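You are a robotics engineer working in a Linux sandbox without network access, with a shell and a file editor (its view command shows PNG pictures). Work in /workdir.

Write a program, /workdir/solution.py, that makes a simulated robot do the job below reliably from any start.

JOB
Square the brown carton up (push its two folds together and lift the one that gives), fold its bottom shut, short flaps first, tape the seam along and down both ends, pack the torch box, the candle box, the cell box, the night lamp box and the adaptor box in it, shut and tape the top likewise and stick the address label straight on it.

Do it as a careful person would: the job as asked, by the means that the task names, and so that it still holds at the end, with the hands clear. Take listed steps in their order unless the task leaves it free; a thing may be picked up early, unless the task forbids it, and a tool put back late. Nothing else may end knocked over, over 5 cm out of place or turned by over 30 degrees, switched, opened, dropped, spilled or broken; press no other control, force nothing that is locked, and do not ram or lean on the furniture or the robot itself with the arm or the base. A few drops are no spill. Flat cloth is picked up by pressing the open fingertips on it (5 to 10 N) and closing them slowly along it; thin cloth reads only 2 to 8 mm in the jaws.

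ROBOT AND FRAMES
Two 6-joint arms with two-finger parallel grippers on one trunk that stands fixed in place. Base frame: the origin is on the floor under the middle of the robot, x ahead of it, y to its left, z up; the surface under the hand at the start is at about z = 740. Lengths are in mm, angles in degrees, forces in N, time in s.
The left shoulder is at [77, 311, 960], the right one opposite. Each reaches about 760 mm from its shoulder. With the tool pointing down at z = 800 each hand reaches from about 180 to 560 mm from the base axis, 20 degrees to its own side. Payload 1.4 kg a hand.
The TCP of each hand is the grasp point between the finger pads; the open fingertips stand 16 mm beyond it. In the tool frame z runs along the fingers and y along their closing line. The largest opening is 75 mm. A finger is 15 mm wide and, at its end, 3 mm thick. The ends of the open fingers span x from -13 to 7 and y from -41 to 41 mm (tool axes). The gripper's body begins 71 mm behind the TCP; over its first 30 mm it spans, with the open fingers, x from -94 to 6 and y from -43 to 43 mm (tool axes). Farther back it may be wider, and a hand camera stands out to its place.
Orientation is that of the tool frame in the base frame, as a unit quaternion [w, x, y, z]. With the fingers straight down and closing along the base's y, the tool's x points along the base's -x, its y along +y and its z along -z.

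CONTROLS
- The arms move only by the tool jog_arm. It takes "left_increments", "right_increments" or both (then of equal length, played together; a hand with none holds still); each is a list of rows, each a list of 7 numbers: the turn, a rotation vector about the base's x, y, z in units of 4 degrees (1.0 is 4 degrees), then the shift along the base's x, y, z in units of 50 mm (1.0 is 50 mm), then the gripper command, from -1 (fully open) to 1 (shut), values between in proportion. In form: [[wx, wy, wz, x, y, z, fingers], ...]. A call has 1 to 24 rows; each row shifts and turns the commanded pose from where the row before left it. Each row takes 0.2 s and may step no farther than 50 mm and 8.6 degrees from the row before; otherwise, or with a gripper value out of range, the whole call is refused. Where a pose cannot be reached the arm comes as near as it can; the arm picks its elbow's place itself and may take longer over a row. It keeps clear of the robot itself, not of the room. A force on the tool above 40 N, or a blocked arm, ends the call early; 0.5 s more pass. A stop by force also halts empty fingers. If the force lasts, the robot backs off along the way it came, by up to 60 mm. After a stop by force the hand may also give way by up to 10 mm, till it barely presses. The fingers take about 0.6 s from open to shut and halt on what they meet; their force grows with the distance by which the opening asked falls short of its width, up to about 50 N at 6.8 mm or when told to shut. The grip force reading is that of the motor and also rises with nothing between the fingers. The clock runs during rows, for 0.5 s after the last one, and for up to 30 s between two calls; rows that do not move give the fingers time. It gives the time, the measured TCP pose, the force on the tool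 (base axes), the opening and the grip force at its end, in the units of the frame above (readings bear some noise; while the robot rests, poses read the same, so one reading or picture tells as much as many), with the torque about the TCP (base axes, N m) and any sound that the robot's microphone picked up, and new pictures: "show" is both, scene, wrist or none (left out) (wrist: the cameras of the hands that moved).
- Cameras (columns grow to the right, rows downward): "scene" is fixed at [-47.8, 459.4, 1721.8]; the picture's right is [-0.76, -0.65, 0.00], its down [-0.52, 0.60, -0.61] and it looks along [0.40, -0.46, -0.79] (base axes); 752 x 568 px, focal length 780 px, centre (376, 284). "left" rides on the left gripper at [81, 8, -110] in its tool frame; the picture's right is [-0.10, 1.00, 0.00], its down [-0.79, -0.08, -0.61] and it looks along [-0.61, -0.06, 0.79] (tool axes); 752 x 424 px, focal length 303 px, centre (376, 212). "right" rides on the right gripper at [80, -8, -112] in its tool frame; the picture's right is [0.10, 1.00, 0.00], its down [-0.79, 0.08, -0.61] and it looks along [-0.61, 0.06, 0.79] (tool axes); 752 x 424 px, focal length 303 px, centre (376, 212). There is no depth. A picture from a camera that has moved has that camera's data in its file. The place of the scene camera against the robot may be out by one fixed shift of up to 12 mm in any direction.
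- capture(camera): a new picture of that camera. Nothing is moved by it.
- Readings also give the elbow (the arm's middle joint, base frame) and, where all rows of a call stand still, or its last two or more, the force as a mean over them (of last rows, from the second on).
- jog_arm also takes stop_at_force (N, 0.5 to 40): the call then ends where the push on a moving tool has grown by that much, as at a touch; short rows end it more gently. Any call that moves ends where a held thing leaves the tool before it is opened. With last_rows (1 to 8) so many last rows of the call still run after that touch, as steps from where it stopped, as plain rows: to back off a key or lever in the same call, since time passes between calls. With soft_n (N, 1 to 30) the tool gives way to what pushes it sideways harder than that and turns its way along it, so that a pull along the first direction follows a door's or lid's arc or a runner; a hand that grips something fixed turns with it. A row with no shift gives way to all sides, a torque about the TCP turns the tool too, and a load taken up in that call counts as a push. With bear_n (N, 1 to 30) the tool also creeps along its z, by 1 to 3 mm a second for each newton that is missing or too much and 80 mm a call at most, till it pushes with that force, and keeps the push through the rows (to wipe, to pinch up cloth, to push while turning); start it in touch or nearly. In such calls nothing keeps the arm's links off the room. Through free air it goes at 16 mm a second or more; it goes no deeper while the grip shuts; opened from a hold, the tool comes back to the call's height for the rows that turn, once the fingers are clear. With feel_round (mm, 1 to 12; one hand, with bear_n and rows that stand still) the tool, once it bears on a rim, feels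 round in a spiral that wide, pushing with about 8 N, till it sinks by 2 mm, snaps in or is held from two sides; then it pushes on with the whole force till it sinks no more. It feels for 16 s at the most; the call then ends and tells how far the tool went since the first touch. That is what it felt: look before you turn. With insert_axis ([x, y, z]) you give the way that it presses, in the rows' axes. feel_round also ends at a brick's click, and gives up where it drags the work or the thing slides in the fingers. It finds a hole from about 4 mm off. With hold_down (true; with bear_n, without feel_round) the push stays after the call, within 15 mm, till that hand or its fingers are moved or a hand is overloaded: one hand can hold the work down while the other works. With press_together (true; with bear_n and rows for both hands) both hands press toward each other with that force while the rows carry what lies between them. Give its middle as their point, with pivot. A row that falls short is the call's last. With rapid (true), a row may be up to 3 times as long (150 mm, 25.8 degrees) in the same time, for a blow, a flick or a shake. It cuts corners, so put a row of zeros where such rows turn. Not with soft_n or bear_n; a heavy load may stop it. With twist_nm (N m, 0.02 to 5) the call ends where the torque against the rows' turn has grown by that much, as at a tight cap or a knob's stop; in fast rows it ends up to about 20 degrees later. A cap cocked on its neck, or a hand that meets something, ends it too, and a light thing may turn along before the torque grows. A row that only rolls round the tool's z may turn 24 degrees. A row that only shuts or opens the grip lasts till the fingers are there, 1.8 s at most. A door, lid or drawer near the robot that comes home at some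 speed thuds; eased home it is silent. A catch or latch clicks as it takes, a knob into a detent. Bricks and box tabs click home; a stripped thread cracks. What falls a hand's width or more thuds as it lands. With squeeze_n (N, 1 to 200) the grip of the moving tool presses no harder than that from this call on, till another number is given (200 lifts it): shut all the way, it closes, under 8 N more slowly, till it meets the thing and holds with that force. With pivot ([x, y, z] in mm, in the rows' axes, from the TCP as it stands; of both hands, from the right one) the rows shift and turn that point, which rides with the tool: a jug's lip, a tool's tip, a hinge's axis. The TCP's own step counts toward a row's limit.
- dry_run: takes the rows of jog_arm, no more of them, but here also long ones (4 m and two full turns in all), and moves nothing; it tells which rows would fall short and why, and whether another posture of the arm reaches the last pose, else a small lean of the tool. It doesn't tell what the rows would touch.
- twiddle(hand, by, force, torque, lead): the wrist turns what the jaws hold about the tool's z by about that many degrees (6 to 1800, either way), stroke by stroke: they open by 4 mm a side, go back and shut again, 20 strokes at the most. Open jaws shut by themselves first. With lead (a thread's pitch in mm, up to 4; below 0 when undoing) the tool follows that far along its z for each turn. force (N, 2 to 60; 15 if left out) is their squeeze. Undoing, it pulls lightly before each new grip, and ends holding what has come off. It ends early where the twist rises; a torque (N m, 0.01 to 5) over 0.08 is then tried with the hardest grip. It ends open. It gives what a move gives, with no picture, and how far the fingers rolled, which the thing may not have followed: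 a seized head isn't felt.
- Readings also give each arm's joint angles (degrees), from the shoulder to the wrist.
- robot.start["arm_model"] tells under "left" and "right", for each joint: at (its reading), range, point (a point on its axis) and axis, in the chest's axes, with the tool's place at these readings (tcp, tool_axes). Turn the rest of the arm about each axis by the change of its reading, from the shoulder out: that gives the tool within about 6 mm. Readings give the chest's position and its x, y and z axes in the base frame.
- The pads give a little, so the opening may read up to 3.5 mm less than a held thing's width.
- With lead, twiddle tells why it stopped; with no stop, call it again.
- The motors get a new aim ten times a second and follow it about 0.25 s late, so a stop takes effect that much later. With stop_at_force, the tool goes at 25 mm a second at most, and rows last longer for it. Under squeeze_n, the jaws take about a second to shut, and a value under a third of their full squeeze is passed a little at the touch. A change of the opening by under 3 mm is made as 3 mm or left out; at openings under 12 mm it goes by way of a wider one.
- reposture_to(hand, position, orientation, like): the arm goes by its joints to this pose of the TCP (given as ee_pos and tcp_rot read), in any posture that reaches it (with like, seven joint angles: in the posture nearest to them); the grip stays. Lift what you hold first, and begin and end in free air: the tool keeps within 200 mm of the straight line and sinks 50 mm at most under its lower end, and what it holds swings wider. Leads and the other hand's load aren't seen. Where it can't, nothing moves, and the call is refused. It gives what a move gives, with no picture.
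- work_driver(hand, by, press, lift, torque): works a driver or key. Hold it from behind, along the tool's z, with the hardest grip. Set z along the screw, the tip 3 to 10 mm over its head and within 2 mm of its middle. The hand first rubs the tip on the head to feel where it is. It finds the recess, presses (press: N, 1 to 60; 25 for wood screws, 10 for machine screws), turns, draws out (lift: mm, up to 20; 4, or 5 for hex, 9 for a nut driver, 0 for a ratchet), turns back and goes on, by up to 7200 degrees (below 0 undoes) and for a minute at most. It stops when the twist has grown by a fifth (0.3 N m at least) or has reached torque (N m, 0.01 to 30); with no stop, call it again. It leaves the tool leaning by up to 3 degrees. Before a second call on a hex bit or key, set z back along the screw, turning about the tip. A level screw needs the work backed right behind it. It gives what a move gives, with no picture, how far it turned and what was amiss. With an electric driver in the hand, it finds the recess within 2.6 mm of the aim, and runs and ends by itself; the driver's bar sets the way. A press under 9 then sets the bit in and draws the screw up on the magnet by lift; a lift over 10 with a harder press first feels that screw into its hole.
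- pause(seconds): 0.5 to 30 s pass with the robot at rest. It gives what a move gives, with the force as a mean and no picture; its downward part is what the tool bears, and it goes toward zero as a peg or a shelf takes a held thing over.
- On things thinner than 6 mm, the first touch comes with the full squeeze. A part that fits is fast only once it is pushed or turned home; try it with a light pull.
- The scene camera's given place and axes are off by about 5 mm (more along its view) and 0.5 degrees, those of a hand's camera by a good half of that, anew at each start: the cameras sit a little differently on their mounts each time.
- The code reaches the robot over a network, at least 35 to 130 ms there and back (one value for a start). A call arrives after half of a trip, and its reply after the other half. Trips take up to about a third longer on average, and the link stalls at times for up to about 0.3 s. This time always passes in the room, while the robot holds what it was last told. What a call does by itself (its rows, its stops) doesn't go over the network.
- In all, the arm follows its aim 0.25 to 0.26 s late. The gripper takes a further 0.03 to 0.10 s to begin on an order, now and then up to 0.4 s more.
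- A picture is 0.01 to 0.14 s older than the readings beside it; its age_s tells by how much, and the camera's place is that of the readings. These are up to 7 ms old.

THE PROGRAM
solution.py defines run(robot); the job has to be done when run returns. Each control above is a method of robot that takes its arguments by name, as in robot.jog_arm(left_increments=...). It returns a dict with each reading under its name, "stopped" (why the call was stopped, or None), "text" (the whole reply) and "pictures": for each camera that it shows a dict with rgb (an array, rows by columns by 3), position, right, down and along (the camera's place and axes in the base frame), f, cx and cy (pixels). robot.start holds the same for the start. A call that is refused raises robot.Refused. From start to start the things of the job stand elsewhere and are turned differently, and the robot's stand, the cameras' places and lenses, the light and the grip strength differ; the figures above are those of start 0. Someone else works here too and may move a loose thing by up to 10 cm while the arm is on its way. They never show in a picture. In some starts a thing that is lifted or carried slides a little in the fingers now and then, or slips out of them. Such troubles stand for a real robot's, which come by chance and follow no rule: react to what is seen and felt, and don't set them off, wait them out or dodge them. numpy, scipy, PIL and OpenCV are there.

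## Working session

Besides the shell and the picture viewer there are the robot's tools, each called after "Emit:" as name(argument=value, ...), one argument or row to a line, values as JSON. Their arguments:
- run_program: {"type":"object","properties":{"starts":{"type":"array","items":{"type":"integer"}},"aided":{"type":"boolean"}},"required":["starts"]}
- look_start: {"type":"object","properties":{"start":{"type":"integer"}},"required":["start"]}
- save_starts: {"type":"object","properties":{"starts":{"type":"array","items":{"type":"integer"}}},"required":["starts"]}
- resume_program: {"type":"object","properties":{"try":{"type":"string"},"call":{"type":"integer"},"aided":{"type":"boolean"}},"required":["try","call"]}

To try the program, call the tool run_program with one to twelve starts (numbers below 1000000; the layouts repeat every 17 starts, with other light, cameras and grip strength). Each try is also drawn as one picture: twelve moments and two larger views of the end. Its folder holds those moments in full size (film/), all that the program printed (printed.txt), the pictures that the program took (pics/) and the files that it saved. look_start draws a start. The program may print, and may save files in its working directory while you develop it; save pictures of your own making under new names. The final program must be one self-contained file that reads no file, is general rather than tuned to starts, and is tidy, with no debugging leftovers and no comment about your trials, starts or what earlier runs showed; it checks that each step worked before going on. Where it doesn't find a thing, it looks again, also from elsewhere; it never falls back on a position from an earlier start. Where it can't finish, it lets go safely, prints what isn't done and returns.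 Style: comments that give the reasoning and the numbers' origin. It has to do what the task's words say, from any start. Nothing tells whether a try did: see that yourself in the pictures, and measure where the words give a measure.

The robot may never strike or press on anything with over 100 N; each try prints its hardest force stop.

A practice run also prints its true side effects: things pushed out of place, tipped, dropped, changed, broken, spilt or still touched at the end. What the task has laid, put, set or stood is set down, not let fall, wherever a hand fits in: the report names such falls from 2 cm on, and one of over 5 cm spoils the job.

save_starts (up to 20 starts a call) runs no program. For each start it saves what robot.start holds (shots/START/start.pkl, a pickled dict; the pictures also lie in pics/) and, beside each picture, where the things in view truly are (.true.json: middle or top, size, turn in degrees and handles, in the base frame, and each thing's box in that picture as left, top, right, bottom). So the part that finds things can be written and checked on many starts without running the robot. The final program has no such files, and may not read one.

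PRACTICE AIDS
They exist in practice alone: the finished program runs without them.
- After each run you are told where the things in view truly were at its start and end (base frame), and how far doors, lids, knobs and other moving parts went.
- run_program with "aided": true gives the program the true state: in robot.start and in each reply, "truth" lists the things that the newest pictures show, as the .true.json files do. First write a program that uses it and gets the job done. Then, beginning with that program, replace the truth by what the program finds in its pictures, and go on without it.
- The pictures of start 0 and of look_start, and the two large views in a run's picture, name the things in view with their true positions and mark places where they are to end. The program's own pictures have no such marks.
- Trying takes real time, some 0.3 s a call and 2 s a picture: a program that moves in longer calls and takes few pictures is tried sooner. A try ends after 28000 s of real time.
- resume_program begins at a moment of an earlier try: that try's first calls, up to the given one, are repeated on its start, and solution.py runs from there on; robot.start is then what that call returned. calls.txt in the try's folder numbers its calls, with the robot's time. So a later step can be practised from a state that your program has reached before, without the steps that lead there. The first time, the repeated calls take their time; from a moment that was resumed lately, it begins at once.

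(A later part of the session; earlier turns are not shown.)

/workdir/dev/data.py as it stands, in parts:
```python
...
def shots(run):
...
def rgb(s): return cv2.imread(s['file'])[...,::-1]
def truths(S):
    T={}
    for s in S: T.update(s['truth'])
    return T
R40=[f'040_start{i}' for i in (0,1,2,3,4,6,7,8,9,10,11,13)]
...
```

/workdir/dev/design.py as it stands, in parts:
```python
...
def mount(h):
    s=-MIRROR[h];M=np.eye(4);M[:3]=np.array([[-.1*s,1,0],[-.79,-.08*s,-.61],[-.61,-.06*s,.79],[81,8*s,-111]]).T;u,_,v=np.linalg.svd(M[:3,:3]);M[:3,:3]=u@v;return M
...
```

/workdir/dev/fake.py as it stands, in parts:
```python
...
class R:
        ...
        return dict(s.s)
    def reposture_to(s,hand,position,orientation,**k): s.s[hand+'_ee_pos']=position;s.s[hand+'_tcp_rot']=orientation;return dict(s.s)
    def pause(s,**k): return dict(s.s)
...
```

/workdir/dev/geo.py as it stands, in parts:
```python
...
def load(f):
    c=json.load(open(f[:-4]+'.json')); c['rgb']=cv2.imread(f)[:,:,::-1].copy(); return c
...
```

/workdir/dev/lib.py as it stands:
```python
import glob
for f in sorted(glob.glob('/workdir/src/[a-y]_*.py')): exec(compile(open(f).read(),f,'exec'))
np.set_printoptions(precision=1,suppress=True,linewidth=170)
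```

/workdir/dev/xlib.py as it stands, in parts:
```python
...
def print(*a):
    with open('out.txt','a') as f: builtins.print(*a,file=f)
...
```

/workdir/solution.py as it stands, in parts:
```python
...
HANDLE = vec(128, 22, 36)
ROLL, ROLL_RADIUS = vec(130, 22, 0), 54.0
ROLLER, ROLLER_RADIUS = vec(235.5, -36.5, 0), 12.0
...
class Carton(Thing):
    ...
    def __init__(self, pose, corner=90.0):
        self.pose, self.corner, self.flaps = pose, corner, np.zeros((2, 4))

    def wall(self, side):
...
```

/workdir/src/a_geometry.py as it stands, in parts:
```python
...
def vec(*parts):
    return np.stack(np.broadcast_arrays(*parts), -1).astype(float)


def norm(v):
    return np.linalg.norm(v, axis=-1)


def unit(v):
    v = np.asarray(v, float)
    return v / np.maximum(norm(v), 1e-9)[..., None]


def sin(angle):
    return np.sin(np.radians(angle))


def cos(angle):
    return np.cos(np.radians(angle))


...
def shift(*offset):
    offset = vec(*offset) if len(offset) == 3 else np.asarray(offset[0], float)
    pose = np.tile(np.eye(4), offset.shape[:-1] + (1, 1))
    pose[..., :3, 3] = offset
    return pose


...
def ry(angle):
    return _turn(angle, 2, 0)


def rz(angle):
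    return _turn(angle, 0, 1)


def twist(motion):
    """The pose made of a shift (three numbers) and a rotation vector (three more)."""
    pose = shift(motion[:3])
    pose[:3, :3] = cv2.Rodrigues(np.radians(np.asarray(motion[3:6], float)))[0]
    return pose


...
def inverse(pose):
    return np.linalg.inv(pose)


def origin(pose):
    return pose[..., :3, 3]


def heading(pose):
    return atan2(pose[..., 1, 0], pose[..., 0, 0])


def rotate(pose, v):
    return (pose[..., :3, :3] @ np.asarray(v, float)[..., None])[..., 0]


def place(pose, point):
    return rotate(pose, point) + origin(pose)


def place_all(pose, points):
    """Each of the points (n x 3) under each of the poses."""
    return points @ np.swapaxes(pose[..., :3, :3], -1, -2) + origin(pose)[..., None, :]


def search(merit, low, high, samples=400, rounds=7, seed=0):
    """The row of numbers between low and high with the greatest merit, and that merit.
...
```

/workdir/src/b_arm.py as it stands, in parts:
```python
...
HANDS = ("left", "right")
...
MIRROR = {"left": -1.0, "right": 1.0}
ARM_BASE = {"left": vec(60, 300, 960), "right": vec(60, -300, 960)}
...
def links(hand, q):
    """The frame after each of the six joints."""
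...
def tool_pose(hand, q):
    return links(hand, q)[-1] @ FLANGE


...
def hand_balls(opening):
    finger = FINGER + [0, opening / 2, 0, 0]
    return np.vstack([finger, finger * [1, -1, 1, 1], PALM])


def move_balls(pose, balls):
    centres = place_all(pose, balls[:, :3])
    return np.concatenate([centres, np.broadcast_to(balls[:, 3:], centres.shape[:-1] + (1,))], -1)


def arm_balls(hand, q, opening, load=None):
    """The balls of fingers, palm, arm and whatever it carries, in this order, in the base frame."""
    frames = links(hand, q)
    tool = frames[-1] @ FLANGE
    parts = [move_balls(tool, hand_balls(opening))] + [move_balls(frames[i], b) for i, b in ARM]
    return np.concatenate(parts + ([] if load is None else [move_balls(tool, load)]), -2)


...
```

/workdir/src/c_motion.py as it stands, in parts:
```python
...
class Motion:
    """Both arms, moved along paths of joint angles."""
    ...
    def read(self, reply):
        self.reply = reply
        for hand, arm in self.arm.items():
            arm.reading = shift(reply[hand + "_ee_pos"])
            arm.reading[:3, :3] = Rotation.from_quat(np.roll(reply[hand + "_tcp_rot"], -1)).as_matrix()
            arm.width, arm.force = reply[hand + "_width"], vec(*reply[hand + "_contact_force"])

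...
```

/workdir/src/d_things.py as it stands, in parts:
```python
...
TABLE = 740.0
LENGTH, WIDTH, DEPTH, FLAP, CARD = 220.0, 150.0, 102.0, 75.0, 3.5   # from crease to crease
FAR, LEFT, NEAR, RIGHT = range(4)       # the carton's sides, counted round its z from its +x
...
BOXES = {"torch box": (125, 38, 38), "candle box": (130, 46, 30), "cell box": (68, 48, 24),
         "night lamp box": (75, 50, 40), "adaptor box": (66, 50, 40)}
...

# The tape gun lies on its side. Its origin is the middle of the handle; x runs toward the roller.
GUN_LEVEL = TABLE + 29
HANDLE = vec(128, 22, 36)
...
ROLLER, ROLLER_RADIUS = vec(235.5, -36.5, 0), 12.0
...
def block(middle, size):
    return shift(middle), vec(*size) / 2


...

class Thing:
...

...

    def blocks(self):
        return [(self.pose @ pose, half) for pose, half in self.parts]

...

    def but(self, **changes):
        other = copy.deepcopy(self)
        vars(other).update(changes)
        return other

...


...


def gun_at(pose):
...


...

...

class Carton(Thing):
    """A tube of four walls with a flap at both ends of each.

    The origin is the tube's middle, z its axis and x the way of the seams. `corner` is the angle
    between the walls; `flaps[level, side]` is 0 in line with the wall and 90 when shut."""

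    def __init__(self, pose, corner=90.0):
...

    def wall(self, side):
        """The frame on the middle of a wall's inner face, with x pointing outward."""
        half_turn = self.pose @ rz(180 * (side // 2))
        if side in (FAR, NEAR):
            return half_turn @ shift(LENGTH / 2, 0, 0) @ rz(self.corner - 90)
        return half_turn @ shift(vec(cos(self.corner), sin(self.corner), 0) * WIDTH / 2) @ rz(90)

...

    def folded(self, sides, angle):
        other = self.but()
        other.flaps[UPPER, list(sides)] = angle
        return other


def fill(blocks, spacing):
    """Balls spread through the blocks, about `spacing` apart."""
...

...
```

View /tmp/m.png

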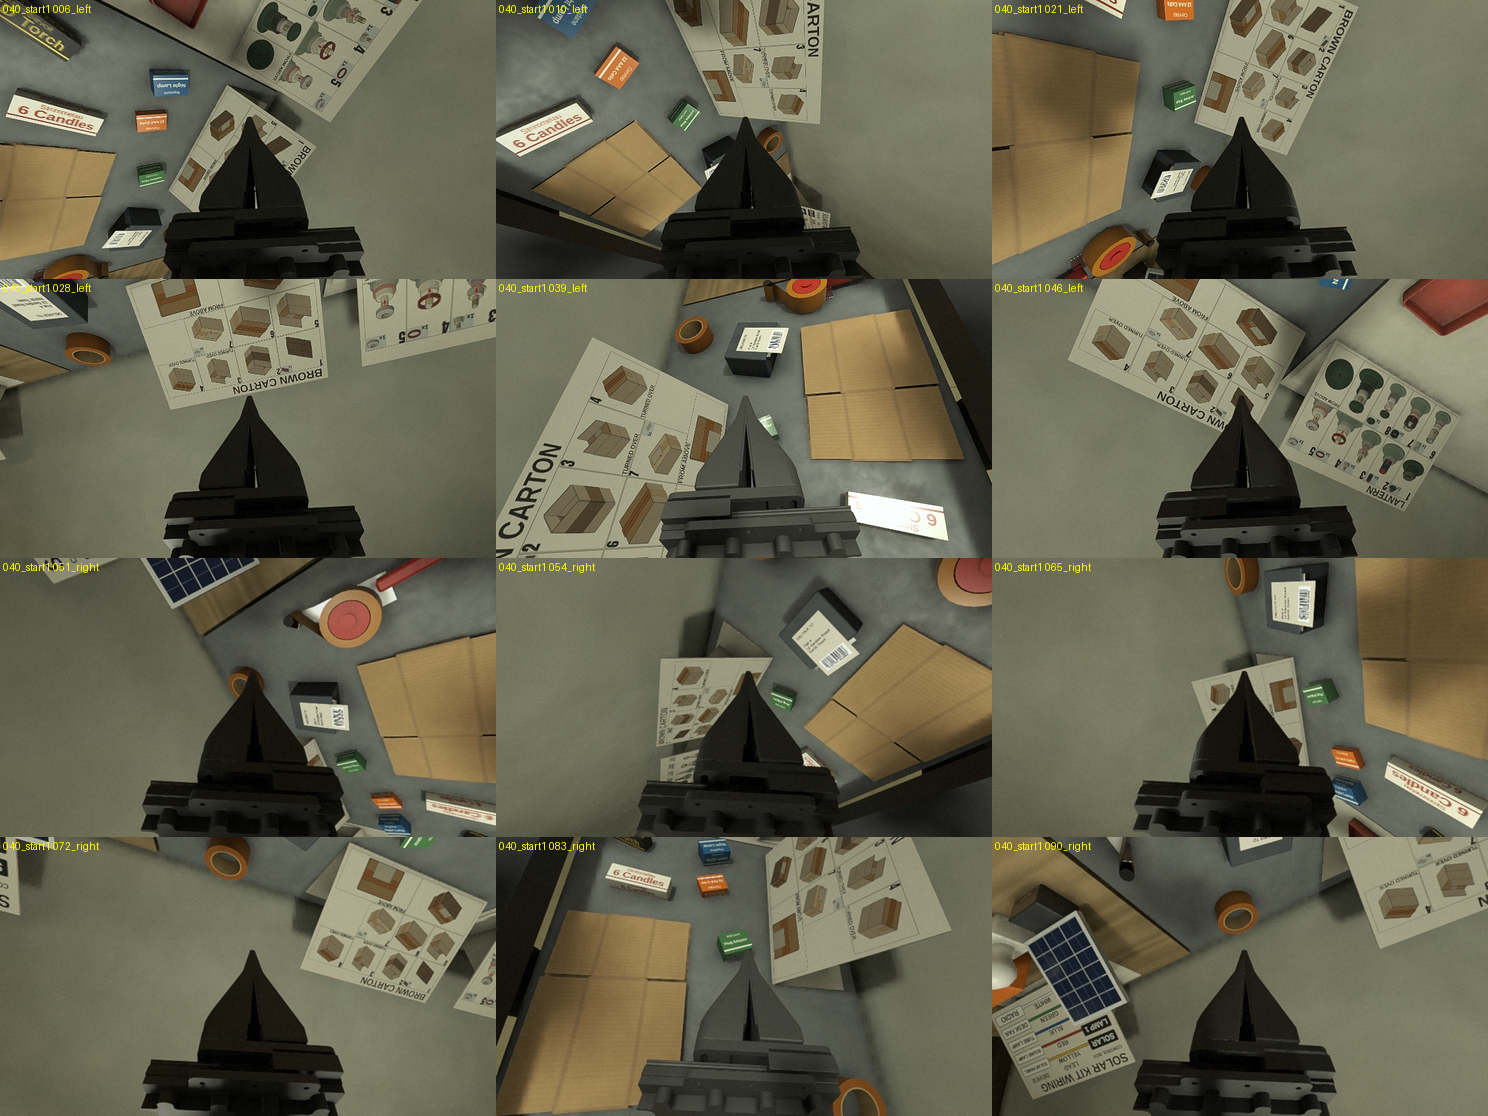

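```bash
cd /workdir; python - <<'E'
s=open('src/d_things.py').read()
a=s.index("class Thing:");b=s.index("class Carton")
s=s[:a]+'''class Thing:
    """A rigid thing. `parts` are the blocks that it fills, `skin` those that it is known by in a
    picture, each with its colour, and `rims` the circles (middle, radius) that show on it."""

    def __init__(self, pose, parts, skin=(), rims=()):
        self.pose, self.parts, self.skin, self.rims = pose, parts, skin, rims

    def blocks(self):
        return [(self.pose @ pose, half) for pose, half in self.parts]

    def looks(self):
        return [(colour, (self.pose @ pose, half)) for colour, (pose, half) in self.skin]

    def but(self, **changes):
        other = copy.deepcopy(self)
        vars(other).update(changes)
        return other

    def varied(self, by):
        """A copy, shifted (three numbers) and turned about its origin (three more)."""
        return self.but(pose=shift(origin(self.pose)) @ twist(by) @ shift(-origin(self.pose)) @ self.pose)


def box_at(name, pose):
    body = block((0, 0, 0), BOXES[name])
    return Thing(pose, [body], [(BOX_COLOURS[name], body)])


def gun_at(pose):
    handle, hub = block((0, 0, 0), HANDLE), block(ROLL + (0, 0, 24), (54, 54, 2))
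    rims = [(middle + (0, 0, side * 25), radius) for side in (-1, 1)
            for middle, radius in ((ROLL, ROLL_RADIUS), (ROLL, HUB_RADIUS), (ROLLER, ROLLER_RADIUS))]
    return Thing(pose, [handle, block(ROLL, (96, 96, 58)), block(ROLLER + (-18, 12, 0), (60, 48, 58))],
                 [("red", handle), ("red", hub)], rims)


def feeder_at(pose):
    """The label feeder. Its origin is the middle of the label, which sticks out toward -x."""
    label, body = block((0, 0, 0), LABEL), block((36, 0, -38), (110, 106, 74))
    return Thing(pose, [label, body], [("white", label), ("black", body)])


def board_at(pose):
    """The leaflet that leans at the back of the table, and the room's wall behind it."""
    sheet = ry(BOARD_LEAN), vec(2, 420, 297) / 2
    return Thing(pose, [sheet, block((150, 0, 100), (100, 2000, 600))], [("white", sheet)])


'''+s[b:]
s=s.replace('''        self.pose, self.corner, self.flaps = pose, corner, np.zeros((2, 4))
''','''        super().__init__(pose, [])
        self.corner, self.flaps = corner, np.zeros((2, 4))
''').replace('''    def folded(self''','''    def looks(self):
        return [("brown", panel) for panel in self.blocks()]

    def varied(self, by):
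        """The seventh number changes the corner, and eight more change the flaps."""
        other = super().varied(by)
        other.corner, other.flaps = self.corner + by[6], self.flaps + np.reshape(by[7:], (2, 4))
        return other

    def folded(self''').replace('''
# The tape gun lies''','''BOX_COLOURS = dict(zip(BOXES, ("black", "white", "orange", "blue", "green")))
LABEL, LABEL_LEVEL = vec(114, 76, 0.3), TABLE + 75
BOARD_LEAN, BOARD_LEVEL = 26.0, TABLE + 133

# The tape gun lies''').replace("ROLL, ROLL_RADIUS = vec(130, 22, 0), 54.0","ROLL, ROLL_RADIUS, HUB_RADIUS = vec(130, 22, 0), 54.0, 38.0")
s+='''def corners(blocks):
    signs = vec(*np.meshgrid(*[(-1, 1)] * 3)).reshape(-1, 3)
    return np.concatenate([place_all(pose, signs * half) for pose, half in blocks], -2)


'''
open('src/d_things.py','w').write(s)
E
cat > src/f_vision.py <<'E'
# ---------------------------------------------------------------------------------------------
# Seeing. A thing is first found roughly by its colour; then its outline is laid on the edges in
# the pictures. The same fit measures the errors of the joints' readings and the cameras' mounts.
# ---------------------------------------------------------------------------------------------


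def above(value, level, width):
    return 0.5 + 0.5 * np.tanh((value - level) / width)


# How likely a pixel has a colour, from log(red / green), log(green / blue) and log(brightness),
# each less that of the grey table, which takes out the light's and the camera's cast.
COLOURS = {
    "brown": lambda u, v, w: above(u, 0.17, 0.06) * above(v, 0.25, 0.1) * above(-u, -0.6, 0.1),
    "orange": lambda u, v, w: above(u, 0.5, 0.15) * above(v, 0.3, 0.2),
    "red": lambda u, v, w: above(u - v, 0.45, 0.2),
    "green": lambda u, v, w: above(-u, 0.12, 0.1) * above(v, 0.15, 0.1),
    "blue": lambda u, v, w: above(-u - v, 0.35, 0.2) * above(-v, 0.05, 0.08),
    "white": lambda u, v, w: above(w, 0.35, 0.25) * above(-u - v, -0.45, 0.12),
    "black": lambda u, v, w: above(-w, 0.6, 0.35),
}
# What the robot's description gives as the errors of six joints, and of a camera's place and axes.
HAND_ERRORS = np.repeat([2.0, 2.0, 2.0, 0.3], 3)
CAMERA_ERRORS = {"left": HAND_ERRORS, "right": HAND_ERRORS, "scene": np.repeat([0, 0, 10, 0.5], 3)}
JITTER = np.repeat([0.8, 0.2], 3)       # what the play in the joints adds from picture to picture


def sample(image, pixels):
    flat = pixels.reshape(-1, pixels.shape[-2], 2).astype(np.float32)
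    return cv2.remap(image, flat, None, cv2.INTER_LINEAR).reshape(pixels.shape[:-1] + image.shape[2:])


def depth_along(eye, rays, blocks):
    """How far each ray (of length 1) runs before it meets one of the blocks."""
    depth = np.full(len(rays), np.inf)
    for pose, half in blocks:
        start, way = place(inverse(pose), eye), rays @ pose[:3, :3] + 1e-12
        a, b = (-half - start) / way, (half - start) / way
        enter, leave = np.minimum(a, b).max(-1), np.maximum(a, b).min(-1)
        depth = np.where((enter < leave) & (enter > 0), np.minimum(depth, enter), depth)
    return depth


class Camera:
    def __init__(self, name):
        self.name = name
        self.errors = np.zeros(12)      # as in CAMERA_ERRORS
        self.grey = None                # the table's colour to this camera


class View:
    """A picture, and how the arms stood when it was taken."""

    def __init__(self, camera, picture, arms):
        self.camera, self.focal, self.centre = camera, picture["f"], vec(picture["cx"], picture["cy"]) - 0.5
        self.mount = shift(picture["position"])
        self.mount[:3, :3] = np.transpose([picture[axis] for axis in ("right", "down", "along")])
        if camera.name in arms:
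            self.mount = inverse(arms[camera.name].reading) @ self.mount
        self.arms = {hand: (arm.q - arm.offset, arm.width) for hand, arm in arms.items()}
        # The 10 grey levels keep the grain in dark places from counting as colour.
        red, green, blue = cv2.split(np.log(cv2.GaussianBlur(np.float32(picture["rgb"]), (0, 0), 0.8) + 10))
        self.shades = cv2.merge([red - green, green - blue, (red + green + blue) / 3])
        self.maps = {}
        self.aim()

    def pose_with(self, errors):
        name = self.camera.name
        carrier = tool_pose(name, self.arms[name][0] + errors[:6]) if name in HANDS else np.eye(4)
        return carrier @ self.mount @ twist(errors[6:])

    def aim(self):
        """Work out where the camera was, and which pixels the arms leave free."""
        self.pose = self.pose_with(self.camera.errors)
        self.free = np.ones(self.shades.shape[:2], np.float32)
        for hand, (q, width) in self.arms.items():
            own = hand == self.camera.name
            balls = (move_balls(inverse(self.mount), hand_balls(width)[:-7]) if own
                     else move_balls(inverse(self.pose), arm_balls(hand, q, width)))
            for x, y, z, radius in balls + (0, 0, 0, 3 if own else 18):
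                if z > radius:
                    middle = np.int32(self.centre + vec(x, y) * self.focal / z)
                    cv2.circle(self.free, middle.tolist(), int(self.focal * radius / z), 0, -1)

    def project(self, points, pose=None):
        local = place_all(inverse(self.pose if pose is None else pose), points)
        return self.centre + self.focal * local[..., :2] / np.maximum(local[..., 2:], 1)

    def table_shades(self):
        """The shades of the pixels that are neither coloured nor the robot's, on the table."""
        pixels = self.project(vec(*np.meshgrid(np.arange(330, 620, 8), np.arange(-480, 300, 8)), TABLE))
        shades = sample(self.shades, pixels)[sample(self.free, pixels) > 0.99]
        return shades[np.abs(shades[:, 0] + shades[:, 1]) < 0.35]

    def colour(self, name):
        if name not in self.maps:
            self.maps[name] = COLOURS[name](*cv2.split(self.shades - np.float32(self.camera.grey)))
        return self.maps[name]


def find(thing, views, reach, turn, allowed=lambda poses: 1):
    """The thing, moved over the table to where its colours show on it but not round it."""
    marks, middle = [], origin(thing.pose)
    for colour in dict(thing.looks()):
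        blocks = [b for c, b in thing.looks() if c == colour]
        inside = fill(blocks, max(b[1].max() for b in blocks) / 3)[:, :3] - middle
        centre, size, angle = cv2.minAreaRect(np.float32(corners(blocks) - middle)[:, :2].copy())
        frame = cv2.boxPoints((centre, np.add(size, 24), angle))
        ring = np.linspace(frame, np.roll(frame, 1, 0), 8, endpoint=False).reshape(-1, 2)
        ring = vec(*ring.T, inside[:, 2].max())
        inside = np.random.default_rng(0).permutation(inside)[:120]
        weights = np.r_[np.ones(len(inside)) / len(inside), -0.8 * np.ones(len(ring)) / len(ring)]
        maps = [cv2.blur(view.colour(colour) * view.free, (5, 5)) for view in views]
        marks.append((np.vstack([inside, ring]), weights, maps))

    def moves(rows):
        return shift(middle) @ shift(rows[..., 0], rows[..., 1], 0) @ rz(rows[..., 2])

    def merit(rows):
        total = 0
        for points, weights, maps in marks:
            points = place_all(moves(rows), points)
            total = total + sum(sample(m, v.project(points)) @ weights for m, v in zip(maps, views))
        return total * allowed(moves(rows) @ shift(-middle) @ thing.pose)

    most = np.r_[np.broadcast_to(reach, 2), turn]
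    row, _ = search(merit, -most, most, int(200 + most[0] * most[1] / 50), 4)
    row, score = search(merit, row - np.minimum(most, (25, 25, 90)), row + np.minimum(most, (25, 25, 90)), 200)
    return thing.but(pose=moves(row) @ shift(-middle) @ thing.pose)


class Outline:
    """Points on the outline of a thing in one view, and the edges that cross near each."""

    def __init__(self, thing, view, others, reach):
        self.view, eye, looks = view, origin(view.pose), thing.looks()
        rows = []       # (frame's number, point, tangent, outward) in that frame
        for number, (_, (pose, half)) in enumerate(looks[:1] if thing.rims else looks):
            seen_from = place(inverse(pose), eye)
            for along, a, b, i, j in [(k, (k + 1) % 3, (k + 2) % 3, i, j)
                                      for k in range(3) for i in (-1, 1) for j in (-1, 1)]:
                # An edge is on the outline where just one of its two faces is turned to the camera.
                if half[along] > 5 and (i * seen_from[a] > half[a]) != (j * seen_from[b] > half[b]):
                    tangent, outward = np.eye(3)[along], i * np.eye(3)[a] + j * np.eye(3)[b]
                    for t in np.linspace(3 - half[along], half[along] - 3, int(2 + half[along] ** 0.6)):
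                        rows.append(np.r_[number, outward * half + t * tangent, tangent, outward])
        for middle, radius in thing.rims:
            if (place(inverse(thing.pose), eye)[2] - middle[2]) * np.sign(middle[2]) > 20:
                for turned in rz(np.linspace(0, 360, int(6 + radius / 2), endpoint=False)):
                    rows.append(np.r_[-1, middle + radius * turned[:3, 0], turned[:3, 1], turned[:3, 0]])
        rows = np.reshape(rows, (-1, 10))
        self.numbers, self.local = rows[:, 0].astype(int), rows[:, 1:4]
        frames, points = self.frames(thing)[self.numbers], self.points(self.frames(thing))
        across = unit(np.cross(points - eye, rotate(frames, rows[:, 4:7])))
        across *= np.sign((across * rotate(frames, rows[:, 7:])).sum(-1))[:, None]

        def behind(step, blocks):
            return depth_along(eye, unit(points + step * across - eye), blocks) - norm(points - eye)

        # An edge in front of the thing itself counts if it stands well off it, and off the outline.
        close, wide = (behind(step, [b for _, b in looks]) for step in (0.7, 7))
        outer = np.isinf(close) & (self.numbers >= 0)
        inner = (close > 12) & (wide > 12) & np.isfinite(wide) | (self.numbers < 0)
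        pixels = view.project(points)
        tangents = unit(view.project(points + rotate(frames, rows[:, 4:7])) - pixels)
        normals = tangents[:, ::-1] * (1, -1)
        normals *= np.sign(((view.project(points + across) - pixels) * normals).sum(-1))[:, None]
        keep = (outer & np.isinf(wide) | inner & ~outer) & (behind(1, others) > -3)
        keep &= sample(view.free, pixels[:, None] + normals[:, None] * [[-4], [4]]).min(-1) > 0.99
        self.numbers, self.local, self.pixels, self.normals = (
            a[keep] for a in (self.numbers, self.local, pixels, normals))
        if keep.any():
            self.scan(tangents[keep], outer[keep], np.array([c for c, _ in looks])[self.numbers],
                      int(3 + reach * view.focal / norm(points - eye).mean()))

    def scan(self, tangents, outer, colours, reach):
        """Across each point: where the picture changes most (`at`, in pixels) and how clearly."""
        steps = np.arange(-reach - 3, reach + 4)
        line = self.pixels[:, None] + self.normals[:, None] * steps[:, None]
        shades = sum(sample(self.view.shades, line + t * tangents[:, None]) for t in (-2, 0, 2)) / 3
        # Brightness counts for less than colour, since shadows change it too.
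        change = norm((shades[:, 2:] - shades[:, :-2]) * (1, 1, 0.4))
        before, here, after = change[:, 1:-3], change[:, 2:-2], change[:, 3:-1]
        self.at = steps[3:-3] + 0.5 * (after - before) / np.maximum(2 * here - before - after, 1e-6)
        free = sample(self.view.free, line) > 0.99
        self.clear = (here >= before) * (here > after) * free[:, :-6] * free[:, 6:] * here**2 / (here**2 + 0.1**2)
        for colour in set(colours[outer]):
            has = sample(self.view.colour(colour), line)
            right = outer & (colours == colour)
            self.clear[right] *= (0.4 + 1.2 * has[:, :-6] * (1 - has[:, 6:]))[right]

    @staticmethod
    def frames(thing):
        return np.array([pose for _, (pose, _) in thing.looks()] + [thing.pose])

    def points(self, frames):
        return place(frames[self.numbers], self.local)

    def offsets(self, frames, pose):
        """By how many pixels the points move outward, with the thing and the camera placed so."""
        return ((self.view.project(self.points(frames), pose) - self.pixels) * self.normals).sum(-1)

    def match(self, offsets, blur):
        """The edge that each point is drawn to, and how surely (0 to 1) there is one."""
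        pull = self.clear * np.exp(-0.5 * np.minimum(((self.at - offsets[:, None]) / blur) ** 2, 50))
        total = pull.sum(-1) + 1e-9
        return (pull * self.at).sum(-1) / total, total / (total + 0.15)


def fit_once(things, freedoms, views, others, reach, calibrate):
    """Move the things' outlines onto the edges within `reach` mm of them.

    The unknowns, each in units of how far it may be out, are the things' freedoms, a jitter for
    each view and, to calibrate, the cameras' errors. The outlines are linear in them."""
    cameras = list(dict.fromkeys(v.camera for v in views)) if calibrate else []
    ends = np.cumsum([0] + [len(f) for f in freedoms] + [6] * len(views) + [12] * len(cameras))
    columns = {id(key): slice(a, b) for key, a, b in zip(things + views + cameras, ends, ends[1:])}
    tiny, outlines, expected = 0.01, [], np.zeros(ends[-1])
    for camera in cameras:
        expected[columns[id(camera)]] = -camera.errors / np.maximum(CAMERA_ERRORS[camera.name], 1e-9)
    for thing, freedom in zip(things, freedoms):
        frames = Outline.frames(thing)
        nudged = [Outline.frames(thing.varied(by)) if by.any() else frames for by in tiny * np.diag(freedom)]
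        hiding = list(others) + [b for t in things if t is not thing for b in t.blocks()]
        for view in views:
            line = Outline(thing, view, hiding, reach)
            if len(line.pixels) < 5:
                continue
            line.thing, line.slopes = thing, np.zeros((ends[-1], len(line.pixels)))
            line.slopes[columns[id(thing)]] = [line.offsets(f, view.pose) / tiny for f in nudged]
            line.slopes[columns[id(view)]] = [line.offsets(frames, view.pose @ twist(by)) / tiny
                                              for by in tiny * np.diag(JITTER)]
            if calibrate:
                line.slopes[columns[id(view.camera)]] = [
                    line.offsets(frames, view.pose_with(view.camera.errors + by)) / tiny
                    for by in tiny * np.diag(CAMERA_ERRORS[view.camera.name])]
            outlines.append(line)
    unknowns = np.zeros(ends[-1])
    for share in np.linspace(1, 0, 14):
        normal, right = np.eye(ends[-1]), expected.copy()
        for line in outlines:
            widest = line.at.shape[1] / 4
            blur = max(1.0, widest / 5) ** (1 - share) * widest ** share
            edge, sure = line.match(unknowns @ line.slopes, blur)
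            normal += (line.slopes * sure) @ line.slopes.T / (1 + blur) ** 2
            right += (line.slopes * sure) @ edge / (1 + blur) ** 2
        unknowns = np.linalg.solve(normal, right)
    for camera in cameras:
        camera.errors = camera.errors + unknowns[columns[id(camera)]] * CAMERA_ERRORS[camera.name]
    for view in views if calibrate else ():
        view.aim()
    for view in views: view.jitter = unknowns[columns[id(view)]] * JITTER  # DEBUG
    fit_once.lines = [(l, unknowns @ l.slopes) for l in outlines]  # DEBUG
    doubts, fitted = np.sqrt(np.diag(inverse(normal))), []
    for thing, freedom in zip(things, freedoms):
        hits = [line.match(unknowns @ line.slopes, 1.2)[1] > 0.4 for line in outlines if line.thing is thing]
        fitted.append(thing.varied(unknowns[columns[id(thing)]] * freedom))
        fitted[-1].proof = np.concatenate(hits + [[False]]).mean()      # the share of it that showed
        fitted[-1].doubt = doubts[columns[id(thing)]] * freedom
    return fitted


def fit(things, freedoms, views, others=(), reaches=(14, 4), calibrate=False):
    for reach in reaches:
        things = fit_once(things, freedoms, views, others, reach, calibrate)
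    return things


E
cat >> dev/data.py <<'E'
import time
log=lambda *a:None
explain=lambda *a:None
class FR:
    def __init__(s,last): s.start=last
def mkview(s,cams):
    return View(cams[s['camera']],dict(s['pic'],rgb=rgb(s)),Motion(FR(s['last'])).arm)
def flat_at(x,y,yaw):
    c=Carton(np.eye(4),2.);P=shift(x,y,TABLE+CARD)@rz(yaw)@np.array([[0,0,-1,0],[-1,0,0,0],[0,1,0,0],[0,0,0,1.]])
    c.pose=P@shift(-origin(c.wall(RIGHT)));return c
def draw(V,S,out,cols=2,scale=1,crop=None):
    ims=[]
    for v,s in zip(V,S):
        im=cv2.resize(cv2.imread(s['file']),None,fx=scale,fy=scale,interpolation=cv2.INTER_CUBIC);pts=[]
        for l,o in fit_once.lines:
            if l.view is v:
                for p,ok in zip(l.pixels+l.normals*o[:,None],l.match(o,1.2)[1]>.4): cv2.circle(im,np.int32(np.round((p+.5)*scale-.5)).tolist(),1,(0,255,0) if ok else (255,0,255),-1);pts.append(p*scale)
        if crop:
            if not pts: continue
            im=cv2.getRectSubPix(im,crop,tuple(np.mean(pts,0).round()))
        else: im=im[:int(424*scale)] if im.shape[0]<=424*scale+1 else im[int(72*scale):int(72*scale)+int(424*scale)]
        ims.append(im)
    while len(ims)%cols: ims.append(ims[0]*0)
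    cv2.imwrite(out,np.vstack([np.hstack(ims[i:i+cols]) for i in range(0,len(ims),cols)]))
ON=vec(50,50,0,0,0,20);ONC=np.r_[ON,[0]*9]
def survey_views(r):
    S=shots(r);T=truths(S);S=[S[0]]+[S[1+12*k+i] for k in (0,1) for i in (0,1,2,3,4,7,8,9,10)]
    cams={n:Camera(n) for n in CAMERA_ERRORS};V=[mkview(s,cams) for s in S]
    for c in cams.values(): c.grey=np.median(np.vstack([v.table_shades() for v in V if v.camera is c]),0)
    return S,T,cams,V
E
cat > dev/v1.py <<'E'
exec(open('/workdir/dev/lib.py').read());exec(open('/workdir/dev/data.py').read())
E={}
for r in R40:
    t0=time.time();S,T,cams,V=survey_views(r);t1=time.time()
    c=find(flat_at(400,-50,0),V,(200,250),50);t2=time.time();w=origin(c.wall(RIGHT))
    c,=fit([c],[ONC],V,(),(60,25,8,4),True);t=T['brown carton']
    print(r[9:],(w-t['centre'])[:2],(origin(c.wall(RIGHT))-t['centre'])[:2],'yaw %.1f'%(heading(c.pose)-t['yaw']),'%.2f'%c.proof,cams['left'].errors[:6],cams['right'].errors[:6],'jit',np.std([v.jitter for v in V],0)*10,'%.1f %.1f %.1f'%(t1-t0,t2-t1,time.time()-t2))
    E[r]={n:k.errors for n,k in cams.items()}
pickle.dump(E,open('/tmp/cal.pkl','wb'))
E
timeout 500 python dev/v1.py
```

```text
0 [ 2.5 21. ] [ -3.2 -10.9] yaw -1.6 0.97 [ 2.  -0.7  0.7 -3.4  0.4  0.5] [-2.9  0.7 -0.1  2.6 -2.3 -1.5] jit [1.9 1.7 1.7 1.4 1.  0.8] 0.6 0.4 1.7
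1 [20.5  9.1] [-0.1 -7.9] yaw -1.0 0.94 [ 0.2  0.2 -0.3 -0.7 -2.5  1.1] [-1.2 -0.8  1.1  1.6  1.4  1. ] jit [3.2 2.5 3.  1.6 1.2 1.2] 0.5 0.4 1.7
2 [-3.1 13.1] [-6.4 -5.2] yaw -0.7 0.97 [ 1.2  0.4 -0.5  0.2  1.5 -0.8] [ 0.6  0.2 -0.   1.1  2.8 -2.9] jit [1.8 2.1 2.4 1.2 0.6 1. ] 0.4 0.3 1.7
3 [-13.8  15.1] [ -0.2 -12.1] yaw -1.6 0.98 [ 2.6  0.1 -0.6 -2.4  2.1 -0.3] [-1.9  0.4  0.1  1.9  0.8  5.5] jit [1.6 2.4 2.5 1.1 1.1 0.8] 0.4 0.4 1.7
4 [0.6 8.5] [ -3.8 -17.6] yaw -2.6 0.96 [ 3.8 -0.1 -0.5 -2.6  1.3 -0.6] [-3.5  0.   1.6  4.2 -0.3 -1.4] jit [3.3 2.7 4.3 1.4 1.2 1. ] 0.4 0.3 1.8
6 [  7.9 -15.6] [0.9 8.2] yaw 2.3 0.96 [-1.8 -0.9  1.2  2.3  0.9 -0.6] [ 1.2  0.4 -0.3 -1.6 -1.3  1.4] jit [1.9 1.8 2.8 1.2 1.3 1. ] 0.4 0.3 1.7
7 [-0.9  6.5] [-6.4 -9.9] yaw -1.4 0.99 [ 1.5 -0.8  1.1 -2.4  0.4 -0.8] [-1.1  0.7 -0.2  1.3  0.  -2.5] jit [1.5 1.3 1.2 0.8 0.9 0.6] 0.4 0.3 1.7
8 [ 9.3 31.2] [ -9.  -11.1] yaw -0.4 0.96 [ 0.3  0.5 -0.7  1.2 -1.6  6.2] [-0.9 -0.7  1.5  2.3  1.4 -2. ] jit [2.1 2.1 2.9 1.3 1.  0.7] 0.4 0.4 1.7
9 [3.4 1.1] [-9.4 -1.8] yaw -0.4 0.98 [ 0.8 -1.1  2.5 -1.3  1.4  1.2] [-0.3  1.  -0.3  2.5  0.5  1.8] jit [1.8 1.4 2.  0.9 0.9 0.7] 0.4 0.4 1.7
10 [  8.3 -15.3] [-0.2  1.2] yaw 0.3 0.97 [-1.4 -0.7  1.7  0.4 -1.3  2.2] [ 0.   0.5  0.2 -1.4 -1.3  1.9] jit [2.6 1.9 2.2 1.1 1.3 1. ] 0.4 0.3 1.6
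11 [-9.4  3.4] [-1.6 -2.5] yaw -0.6 0.97 [ 1.5  0.3 -0.2 -1.9  2.2 -1.1] [-0.7 -0.1 -0.   0.7 -0.2  2.8] jit [1.6 2.2 2.1 1.3 0.7 0.9] 0.4 0.3 1.7
13 [12.7 17.6] [-11.7   0.7] yaw 0.1 0.79 [ 1.1  1.9 -0.1  2.2  2.   1.2] [ 0.2  0.6 -0.5  2.5 -0.3 -1.9] jit [2.1 1.7 2.7 1.  1.4 0.7] 0.4 0.4 1.7
```

```bash
cd /workdir; cat > dev/v2.py <<'E'
exec(open('/workdir/dev/lib.py').read());exec(open('/workdir/dev/data.py').read())
# per-view correspondences with loose jitter, for studying the error model
D={}
for r in R40:
    S,T,cams,V=survey_views(r);t=T['brown carton'];c=flat_at(*t['centre'][:2],t['yaw']+90)
    JITTER[:]=np.repeat([.8,.2],3);c,=fit([c],[ONC*.001],V,(),(60,25,8),True)
    B=[box_at(n,shift(T[n]['centre'])@rz(T[n]['yaw'])) for n in BOXES];TH=[c]+B
    TH=fit(TH,[ONC*.001]+[ON*.01]*5,V,(),(8,4),True);JITTER[:]*=4;K=fit(TH,[ONC*0]+[ON*0]*5,V,(),(5,))
    print(r[9:],np.array([k.proof for k in K])*100//1,cams['left'].errors[:6],cams['right'].errors[:6],np.std([v.jitter for v in V],0)*10)
    o=[]
    for v,s in zip(V,S):
        L=[]
        for l,off in fit_once.lines:
            if l.view is v:
                e,su=l.match(off,1.);k=su>.6;L.append(np.c_[l.points(l.frames(l.thing)),l.pixels+l.normals*e[:,None],l.normals,np.full(len(e),TH.index(l.thing))][k])
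        if v.camera.name!='scene' and L: o.append(dict(h=v.camera.name,q=v.arms[v.camera.name][0],mount=v.mount,L=np.vstack(L)))
    D[r]=o,{n:k.errors for n,k in cams.items()},[origin(t.pose) for t in TH]
    if r=='040_start4': draw(V[1:13:3],S[1:13:3],'/tmp/m.png')
pickle.dump(D,open('/tmp/corr.pkl','wb'))
E
timeout 500 python dev/v2.py
```

```text
0 [91. 85. 83. 95. 93. 93.] [ 1.1 -0.6  1.4 -3.6  1.   1.2] [-1.6  0.9 -1.4  3.  -2.4 -1.8] [12.7 21.4 21.   3.2  2.4  2.6]
1 [92. 90. 89. 94. 95. 96.] [-0.5 -0.2  0.9 -1.2 -2.1  1.3] [-0.1  0.4 -0.6  2.1  1.6  1. ] [19.2 23.3 13.2  3.4  2.9  2.1]
2 [96. 91. 85. 97. 88. 95.] [ 0.6  0.9 -1.5  0.8  1.8 -0.8] [ 0.8  0.7 -1.7  1.8  2.7 -3.3] [16.  18.7 13.2  2.7  2.1  2.1]
3 [96. 86. 84. 91. 88. 94.] [ 1.5  0.   0.3 -2.8  2.4  0.2] [-0.7  0.3 -0.5  2.1  0.8  5.2] [13.7 21.4 12.8  3.1  1.4  2. ]
4 [90. 89. 90. 93. 94. 95.] [ 1.5 -0.4  1.  -3.3  1.5 -0.2] [-1.6  2.  -2.5  5.9 -0.1 -2.2] [13.9 29.7 21.2  3.8  2.3  1.8]
6 [92. 85. 85. 96. 93. 97.] [-0.5  0.8 -2.4  4.2  1.  -1.3] [-0.5 -1.5  2.5 -2.9 -1.5  1.6] [20.8 25.5 16.3  2.3  2.5  2.3]
7 [97. 95. 92. 97. 95. 97.] [ 0.5 -0.4  0.7 -1.9  0.7 -0.6] [-0.3  0.7 -1.3  1.7 -0.  -2.9] [16.7 13.7 13.2  2.6  2.   1.8]
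8 [91. 89. 86. 93. 97. 96.] [-1.1  0.8 -1.3  1.5 -1.6  5.6] [-0.2  0.7 -1.3  3.4  1.6 -2. ] [20.1 13.2 14.1  2.9  1.8  2.6]
9 [94. 83. 88. 95. 95. 98.] [ 0.4  0.2 -0.2  0.3  1.8  1.2] [-0.8  0.6 -1.   2.8  0.3  1. ] [12.3 15.6 12.3  3.   1.6  2.1]
10 [96. 93. 89. 98. 93. 95.] [-1.   0.1 -0.1  1.5 -1.1  2.2] [-0.3 -1.   1.9 -2.2 -1.3  2. ] [11.8 15.   8.1  2.3  1.3  1.6]
11 [96. 91. 86. 98. 92. 96.] [ 1.4  1.  -0.7 -1.7  2.5 -0.8] [-0.5 -0.1 -0.2  0.6 -0.2  2.4] [14.6 21.3 10.4  3.3  2.2  2.1]
13 [91. 94. 85. 92. 93. 95.] [-0.4  1.7 -3.   5.3  1.8 -0.2] [-0.4  0.6 -1.5  2.9 -0.4 -2.6] [11.1 17.7 13.   3.8  2.1  1.9]
```

View /tmp/m.png

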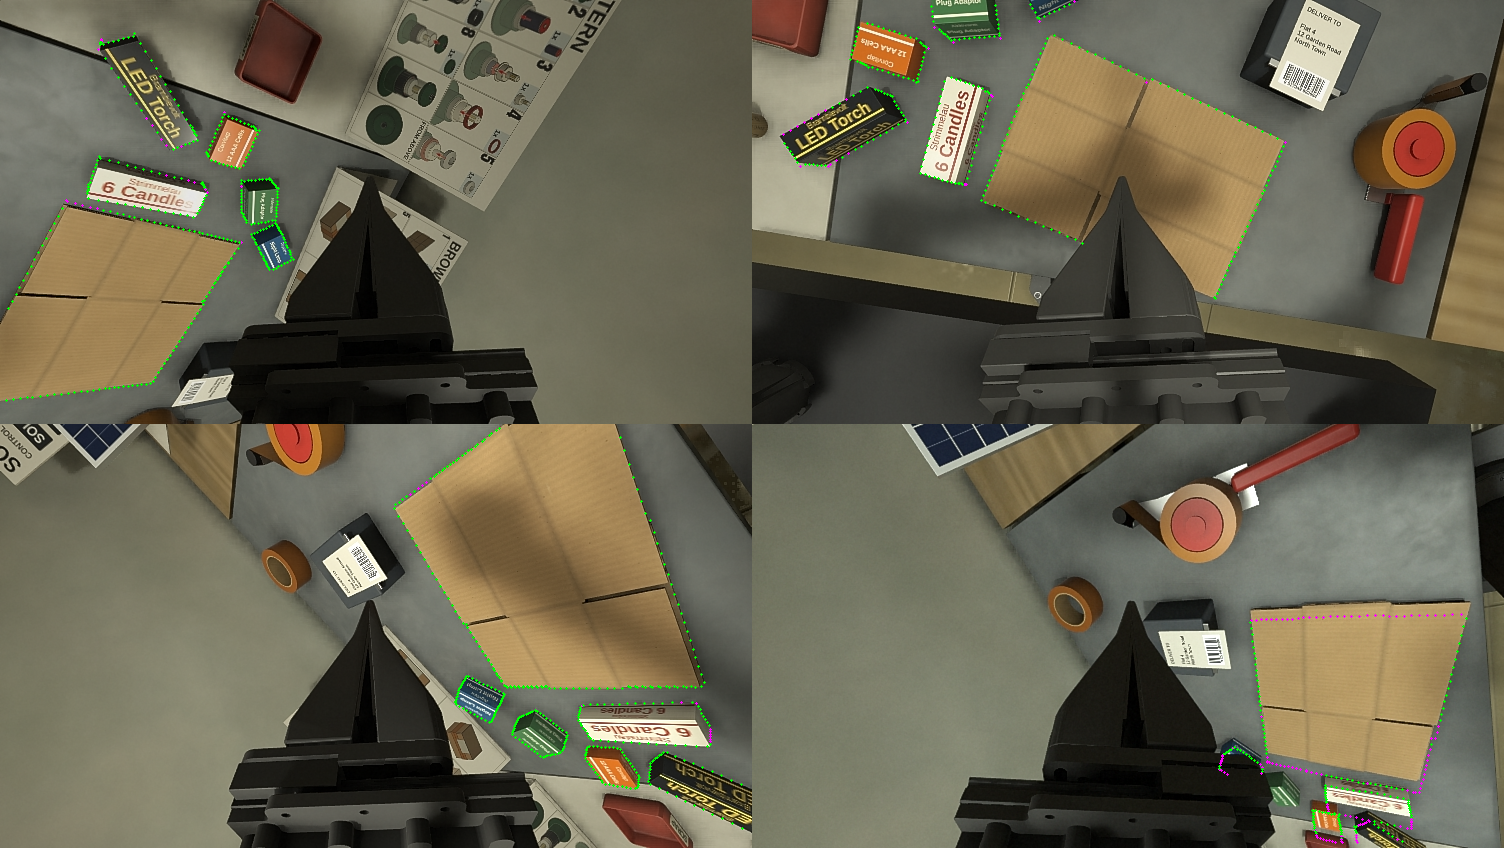

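```bash
cd /workdir; sed -i 's/JITTER\[:\]\*=4;K=fit(TH,\[ONC\*0\]+\[ON\*0\]\*5,V,(),(5,))/JITTER[:]*=6\n    for rr,n in ((30,1),(8,6),(4,6),(3,6)):\n        K=fit(TH[:n],([ONC*0]+[ON*0]*5)[:n],V,(),(rr,))\n        for v in V: v.pose=v.pose@twist(v.jitter)/; /print(r\[9/d' dev/v2.py; timeout 500 python dev/v2.py; cat > dev/v3.py <<'E'
exec(open('/workdir/dev/lib.py').read());exec(open('/workdir/dev/data.py').read())
D=pickle.load(open('/tmp/corr.pkl','rb'))
def grav(h,q):
    F=links(h,q);s=MIRROR[h];ms=[(1,1.4,(0,0,132)),(2,1.,(120,0,50)),(3,.45,(45,0,25)),(4,.4,(20,0,0)),(5,.7,(70,0,0)),(5,.08,(50,0,-120))]
    ax=((2,s),(1,1),(1,1),(1,1),(2,-s),(0,s))
    return np.array([sum(sg*np.cross(place(F[k],p)-origin(F[j]),(0,0,-9.81e-3*m))@F[j][:3,a] for k,m,p in ms if k>=j) for j,(a,sg) in enumerate(ax)])
SUR=np.array([[-25,-10,95,70,90,0],[-10,0,75,75,100,-65],[10,15,60,70,85,-95],[60,-15,120,65,130,-90],[65,15,85,70,120,-100],[65,0,100,70,145,0],[30,0,110,55,100,0],[15,0,75,65,100,0],[45,10,70,75,80,75],[65,20,75,55,105,105],[0,20,95,45,30,100],[-20,-5,105,55,25,90]])
G=dict(off=[2]*6,cam=[2]*3+[.3]*3,base=[5]*3+[1.5]*3,sag=[0,.3,.3,1,1,3],lash=[.7]*6,play=[0]+[.7]*5,gain=[2]*6,lens=[2,2,5,5],flange=[3]*3+[2]*3,ecc=[1.5]*12)
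I={};k=0
for n,v in G.items(): I[n]=slice(k,k+len(v));k+=len(v)
SD=np.concatenate(list(G.values()))
def res(o,x):
    h=o['h'];e=x[I['ecc']];q=o['q']+x[I['off']]+x[I['sag']]*o['t']+x[I['lash']]*o['d']+x[I['play']]*np.tanh(o['t']/.05)+x[I['gain']]*(o['q']-SUR.mean(0))/100+e[:6]*sin(o['q'])+e[6:]*cos(o['q'])
    C=shift(ARM_BASE[h])@twist(x[I['base']])@shift(-ARM_BASE[h])@tool_pose(h,q)@twist(x[I['flange']])@o['mount']@twist(x[I['cam']]);L=o['L'];p=place_all(inverse(C),L[:,:3]);u=p[:,:2]/p[:,2:];l=x[I['lens']]
    return ((u*(1+l[0]/100+l[1]/100*(u**2).sum(1,keepdims=True))*303.3+(375.5,211.5)+l[2:]-L[:,3:5])*L[:,5:7]).sum(1)
A=[]
for r,(O,E,_) in D.items():
  for h in HANDS:
    x0=np.zeros(k);x0[:12]=E[h];V=[o for o in O if o['h']==h]
    for o in V: o['t']=grav(h,o['q']);i=norm(SUR-o['q']).argmin();o['i']=i;o['d']=np.sign(SUR[i]-SUR[i-1])
    f=lambda x:np.concatenate([res(o,x) for o in V]);r0=f(x0);J=np.array([(f(x0+e*.01)-r0)*100 for e in np.eye(k)]).T
    A.append((r,h,J,r0-J@x0,np.concatenate([[o['i']]*len(o['L']) for o in V])))
def solve(names,a):
    s=np.zeros(k)
    for n in names: s[I[n]]=SD[I[n]]
    J=a[2]*s;x=np.linalg.solve(J.T@J/4+np.eye(k),-J.T@a[3]/4);return x*s,J@x+a[3]
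np.set_printoptions(precision=2)
import sys
for ex in [[]]+[[n] for n in list(G)[2:]]+[s.split(',') for s in sys.argv[1:]]:
    R=[solve(['off','cam']+ex,a) for a in A];e=np.array([np.sqrt((r**2).mean()) for _,r in R]);X=np.array([x for x,_ in R])
    print(ex,'rms med %.2f max %.2f'%(np.median(e),e.max()))
    for n in ex or ['off','cam']: print('      ',n,X[:,I[n]].mean(0),X[:,I[n]].std(0))
    if not ex: print(np.array([[np.sqrt((r[a[4]==i]**2).mean()) for i in np.unique(A[0][4])] for (_,r),a in zip(R,A)])[:10].round(1))
E
timeout 500 python dev/v3.py base,sag,lash,play,lens 2>&1 | grep -v Warn
```

```text
[] rms med 1.65 max 2.85
       off [-0.28  0.39 -0.76  1.06  0.3   0.27] [0.86 0.67 1.53 3.03 1.45 2.32]
       cam [ 0.42 -0.63 -0.01 -0.11 -0.01  0.04] [2.49 3.72 6.7  0.26 0.21 0.19]
[[2.2 1.6 1.5 2.1 1.6 1.  0.9 1.4 1.2]
 [3.3 1.2 1.9 2.7 2.5 2.5 1.6 1.5 2.2]
 [1.6 1.  1.1 1.5 1.2 1.1 3.1 1.6 1.4]
 [2.9 1.9 1.6 2.3 2.1 1.9 1.4 1.5 1.7]
 [1.3 1.1 0.8 1.2 1.1 1.6 1.  1.5 1. ]
 [2.4 0.9 1.  1.9 1.6 2.  1.3 1.3 1.8]
 [2.4 2.  2.3 2.5 1.7 1.  0.7 2.1 0.9]
 [2.4 1.1 1.2 1.5 1.2 1.6 1.2 1.2 1.3]
 [2.4 1.7 1.6 2.2 1.6 0.8 0.7 2.3 0.9]
 [4.1 2.  1.7 3.2 3.8 2.9 2.5 1.9 2.4]]
['base'] rms med 0.83 max 1.11
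       base [ 3.06 -0.52 -1.05  0.13 -0.59 -0.06] [9.4  2.77 3.27 0.24 0.36 0.17]
['sag'] rms med 1.41 max 2.49
       sag [ 0.    0.02  0.34 -0.44 -0.26  2.  ] [0.   0.06 0.29 0.52 0.79 4.15]
['lash'] rms med 1.23 max 1.82
       lash [-0.2   0.16  0.12  0.04 -0.12 -0.12] [0.13 0.07 0.17 0.09 0.12 0.07]
['play'] rms med 1.57 max 2.76
       play [ 0.    0.03 -0.08  0.12  0.09  0.28] [0.   0.07 0.16 0.33 0.1  0.39]
['gain'] rms med 1.25 max 2.08
       gain [-0.15  1.63  0.96  0.04  0.28 -0.16] [0.68 1.51 1.04 0.71 0.54 0.19]
['lens'] rms med 1.56 max 2.59
       lens [-1.09 -0.04  1.2  -2.25] [1.39 0.45 2.26 2.32]
['flange'] rms med 1.65 max 2.85
       flange [ 0.2   0.34  0.14 -0.01 -0.11 -0.23] [1.91 1.59 4.71 0.28 0.34 1.1 ]
['ecc'] rms med 1.10 max 1.81
       ecc [-0.31  1.2  -0.46  1.17  0.58 -0.26 -0.39 -1.34 -0.64  0.18 -0.13  0.14] [0.34 0.82 0.85 1.5  0.35 0.23 0.62 1.79 0.61 0.61 0.29 0.31]
['base', 'sag', 'lash', 'play', 'lens'] rms med 0.64 max 0.77
       base [ 0.7  -0.28 -0.66  0.09 -0.79 -0.04] [9.06 2.84 2.86 0.25 0.42 0.18]
       sag [ 0.    0.03  0.13  0.09  0.56 -0.62] [0.   0.03 0.22 0.37 0.41 1.61]
       lash [-0.14 -0.01 -0.   -0.02 -0.06 -0.02] [0.04 0.13 0.09 0.05 0.03 0.05]
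       play [ 0.    0.06 -0.13  0.09  0.08  0.1 ] [0.   0.05 0.16 0.22 0.08 0.12]
       lens [-0.17  0.04  0.05  0.33] [0.37 0.18 0.62 0.66]
```

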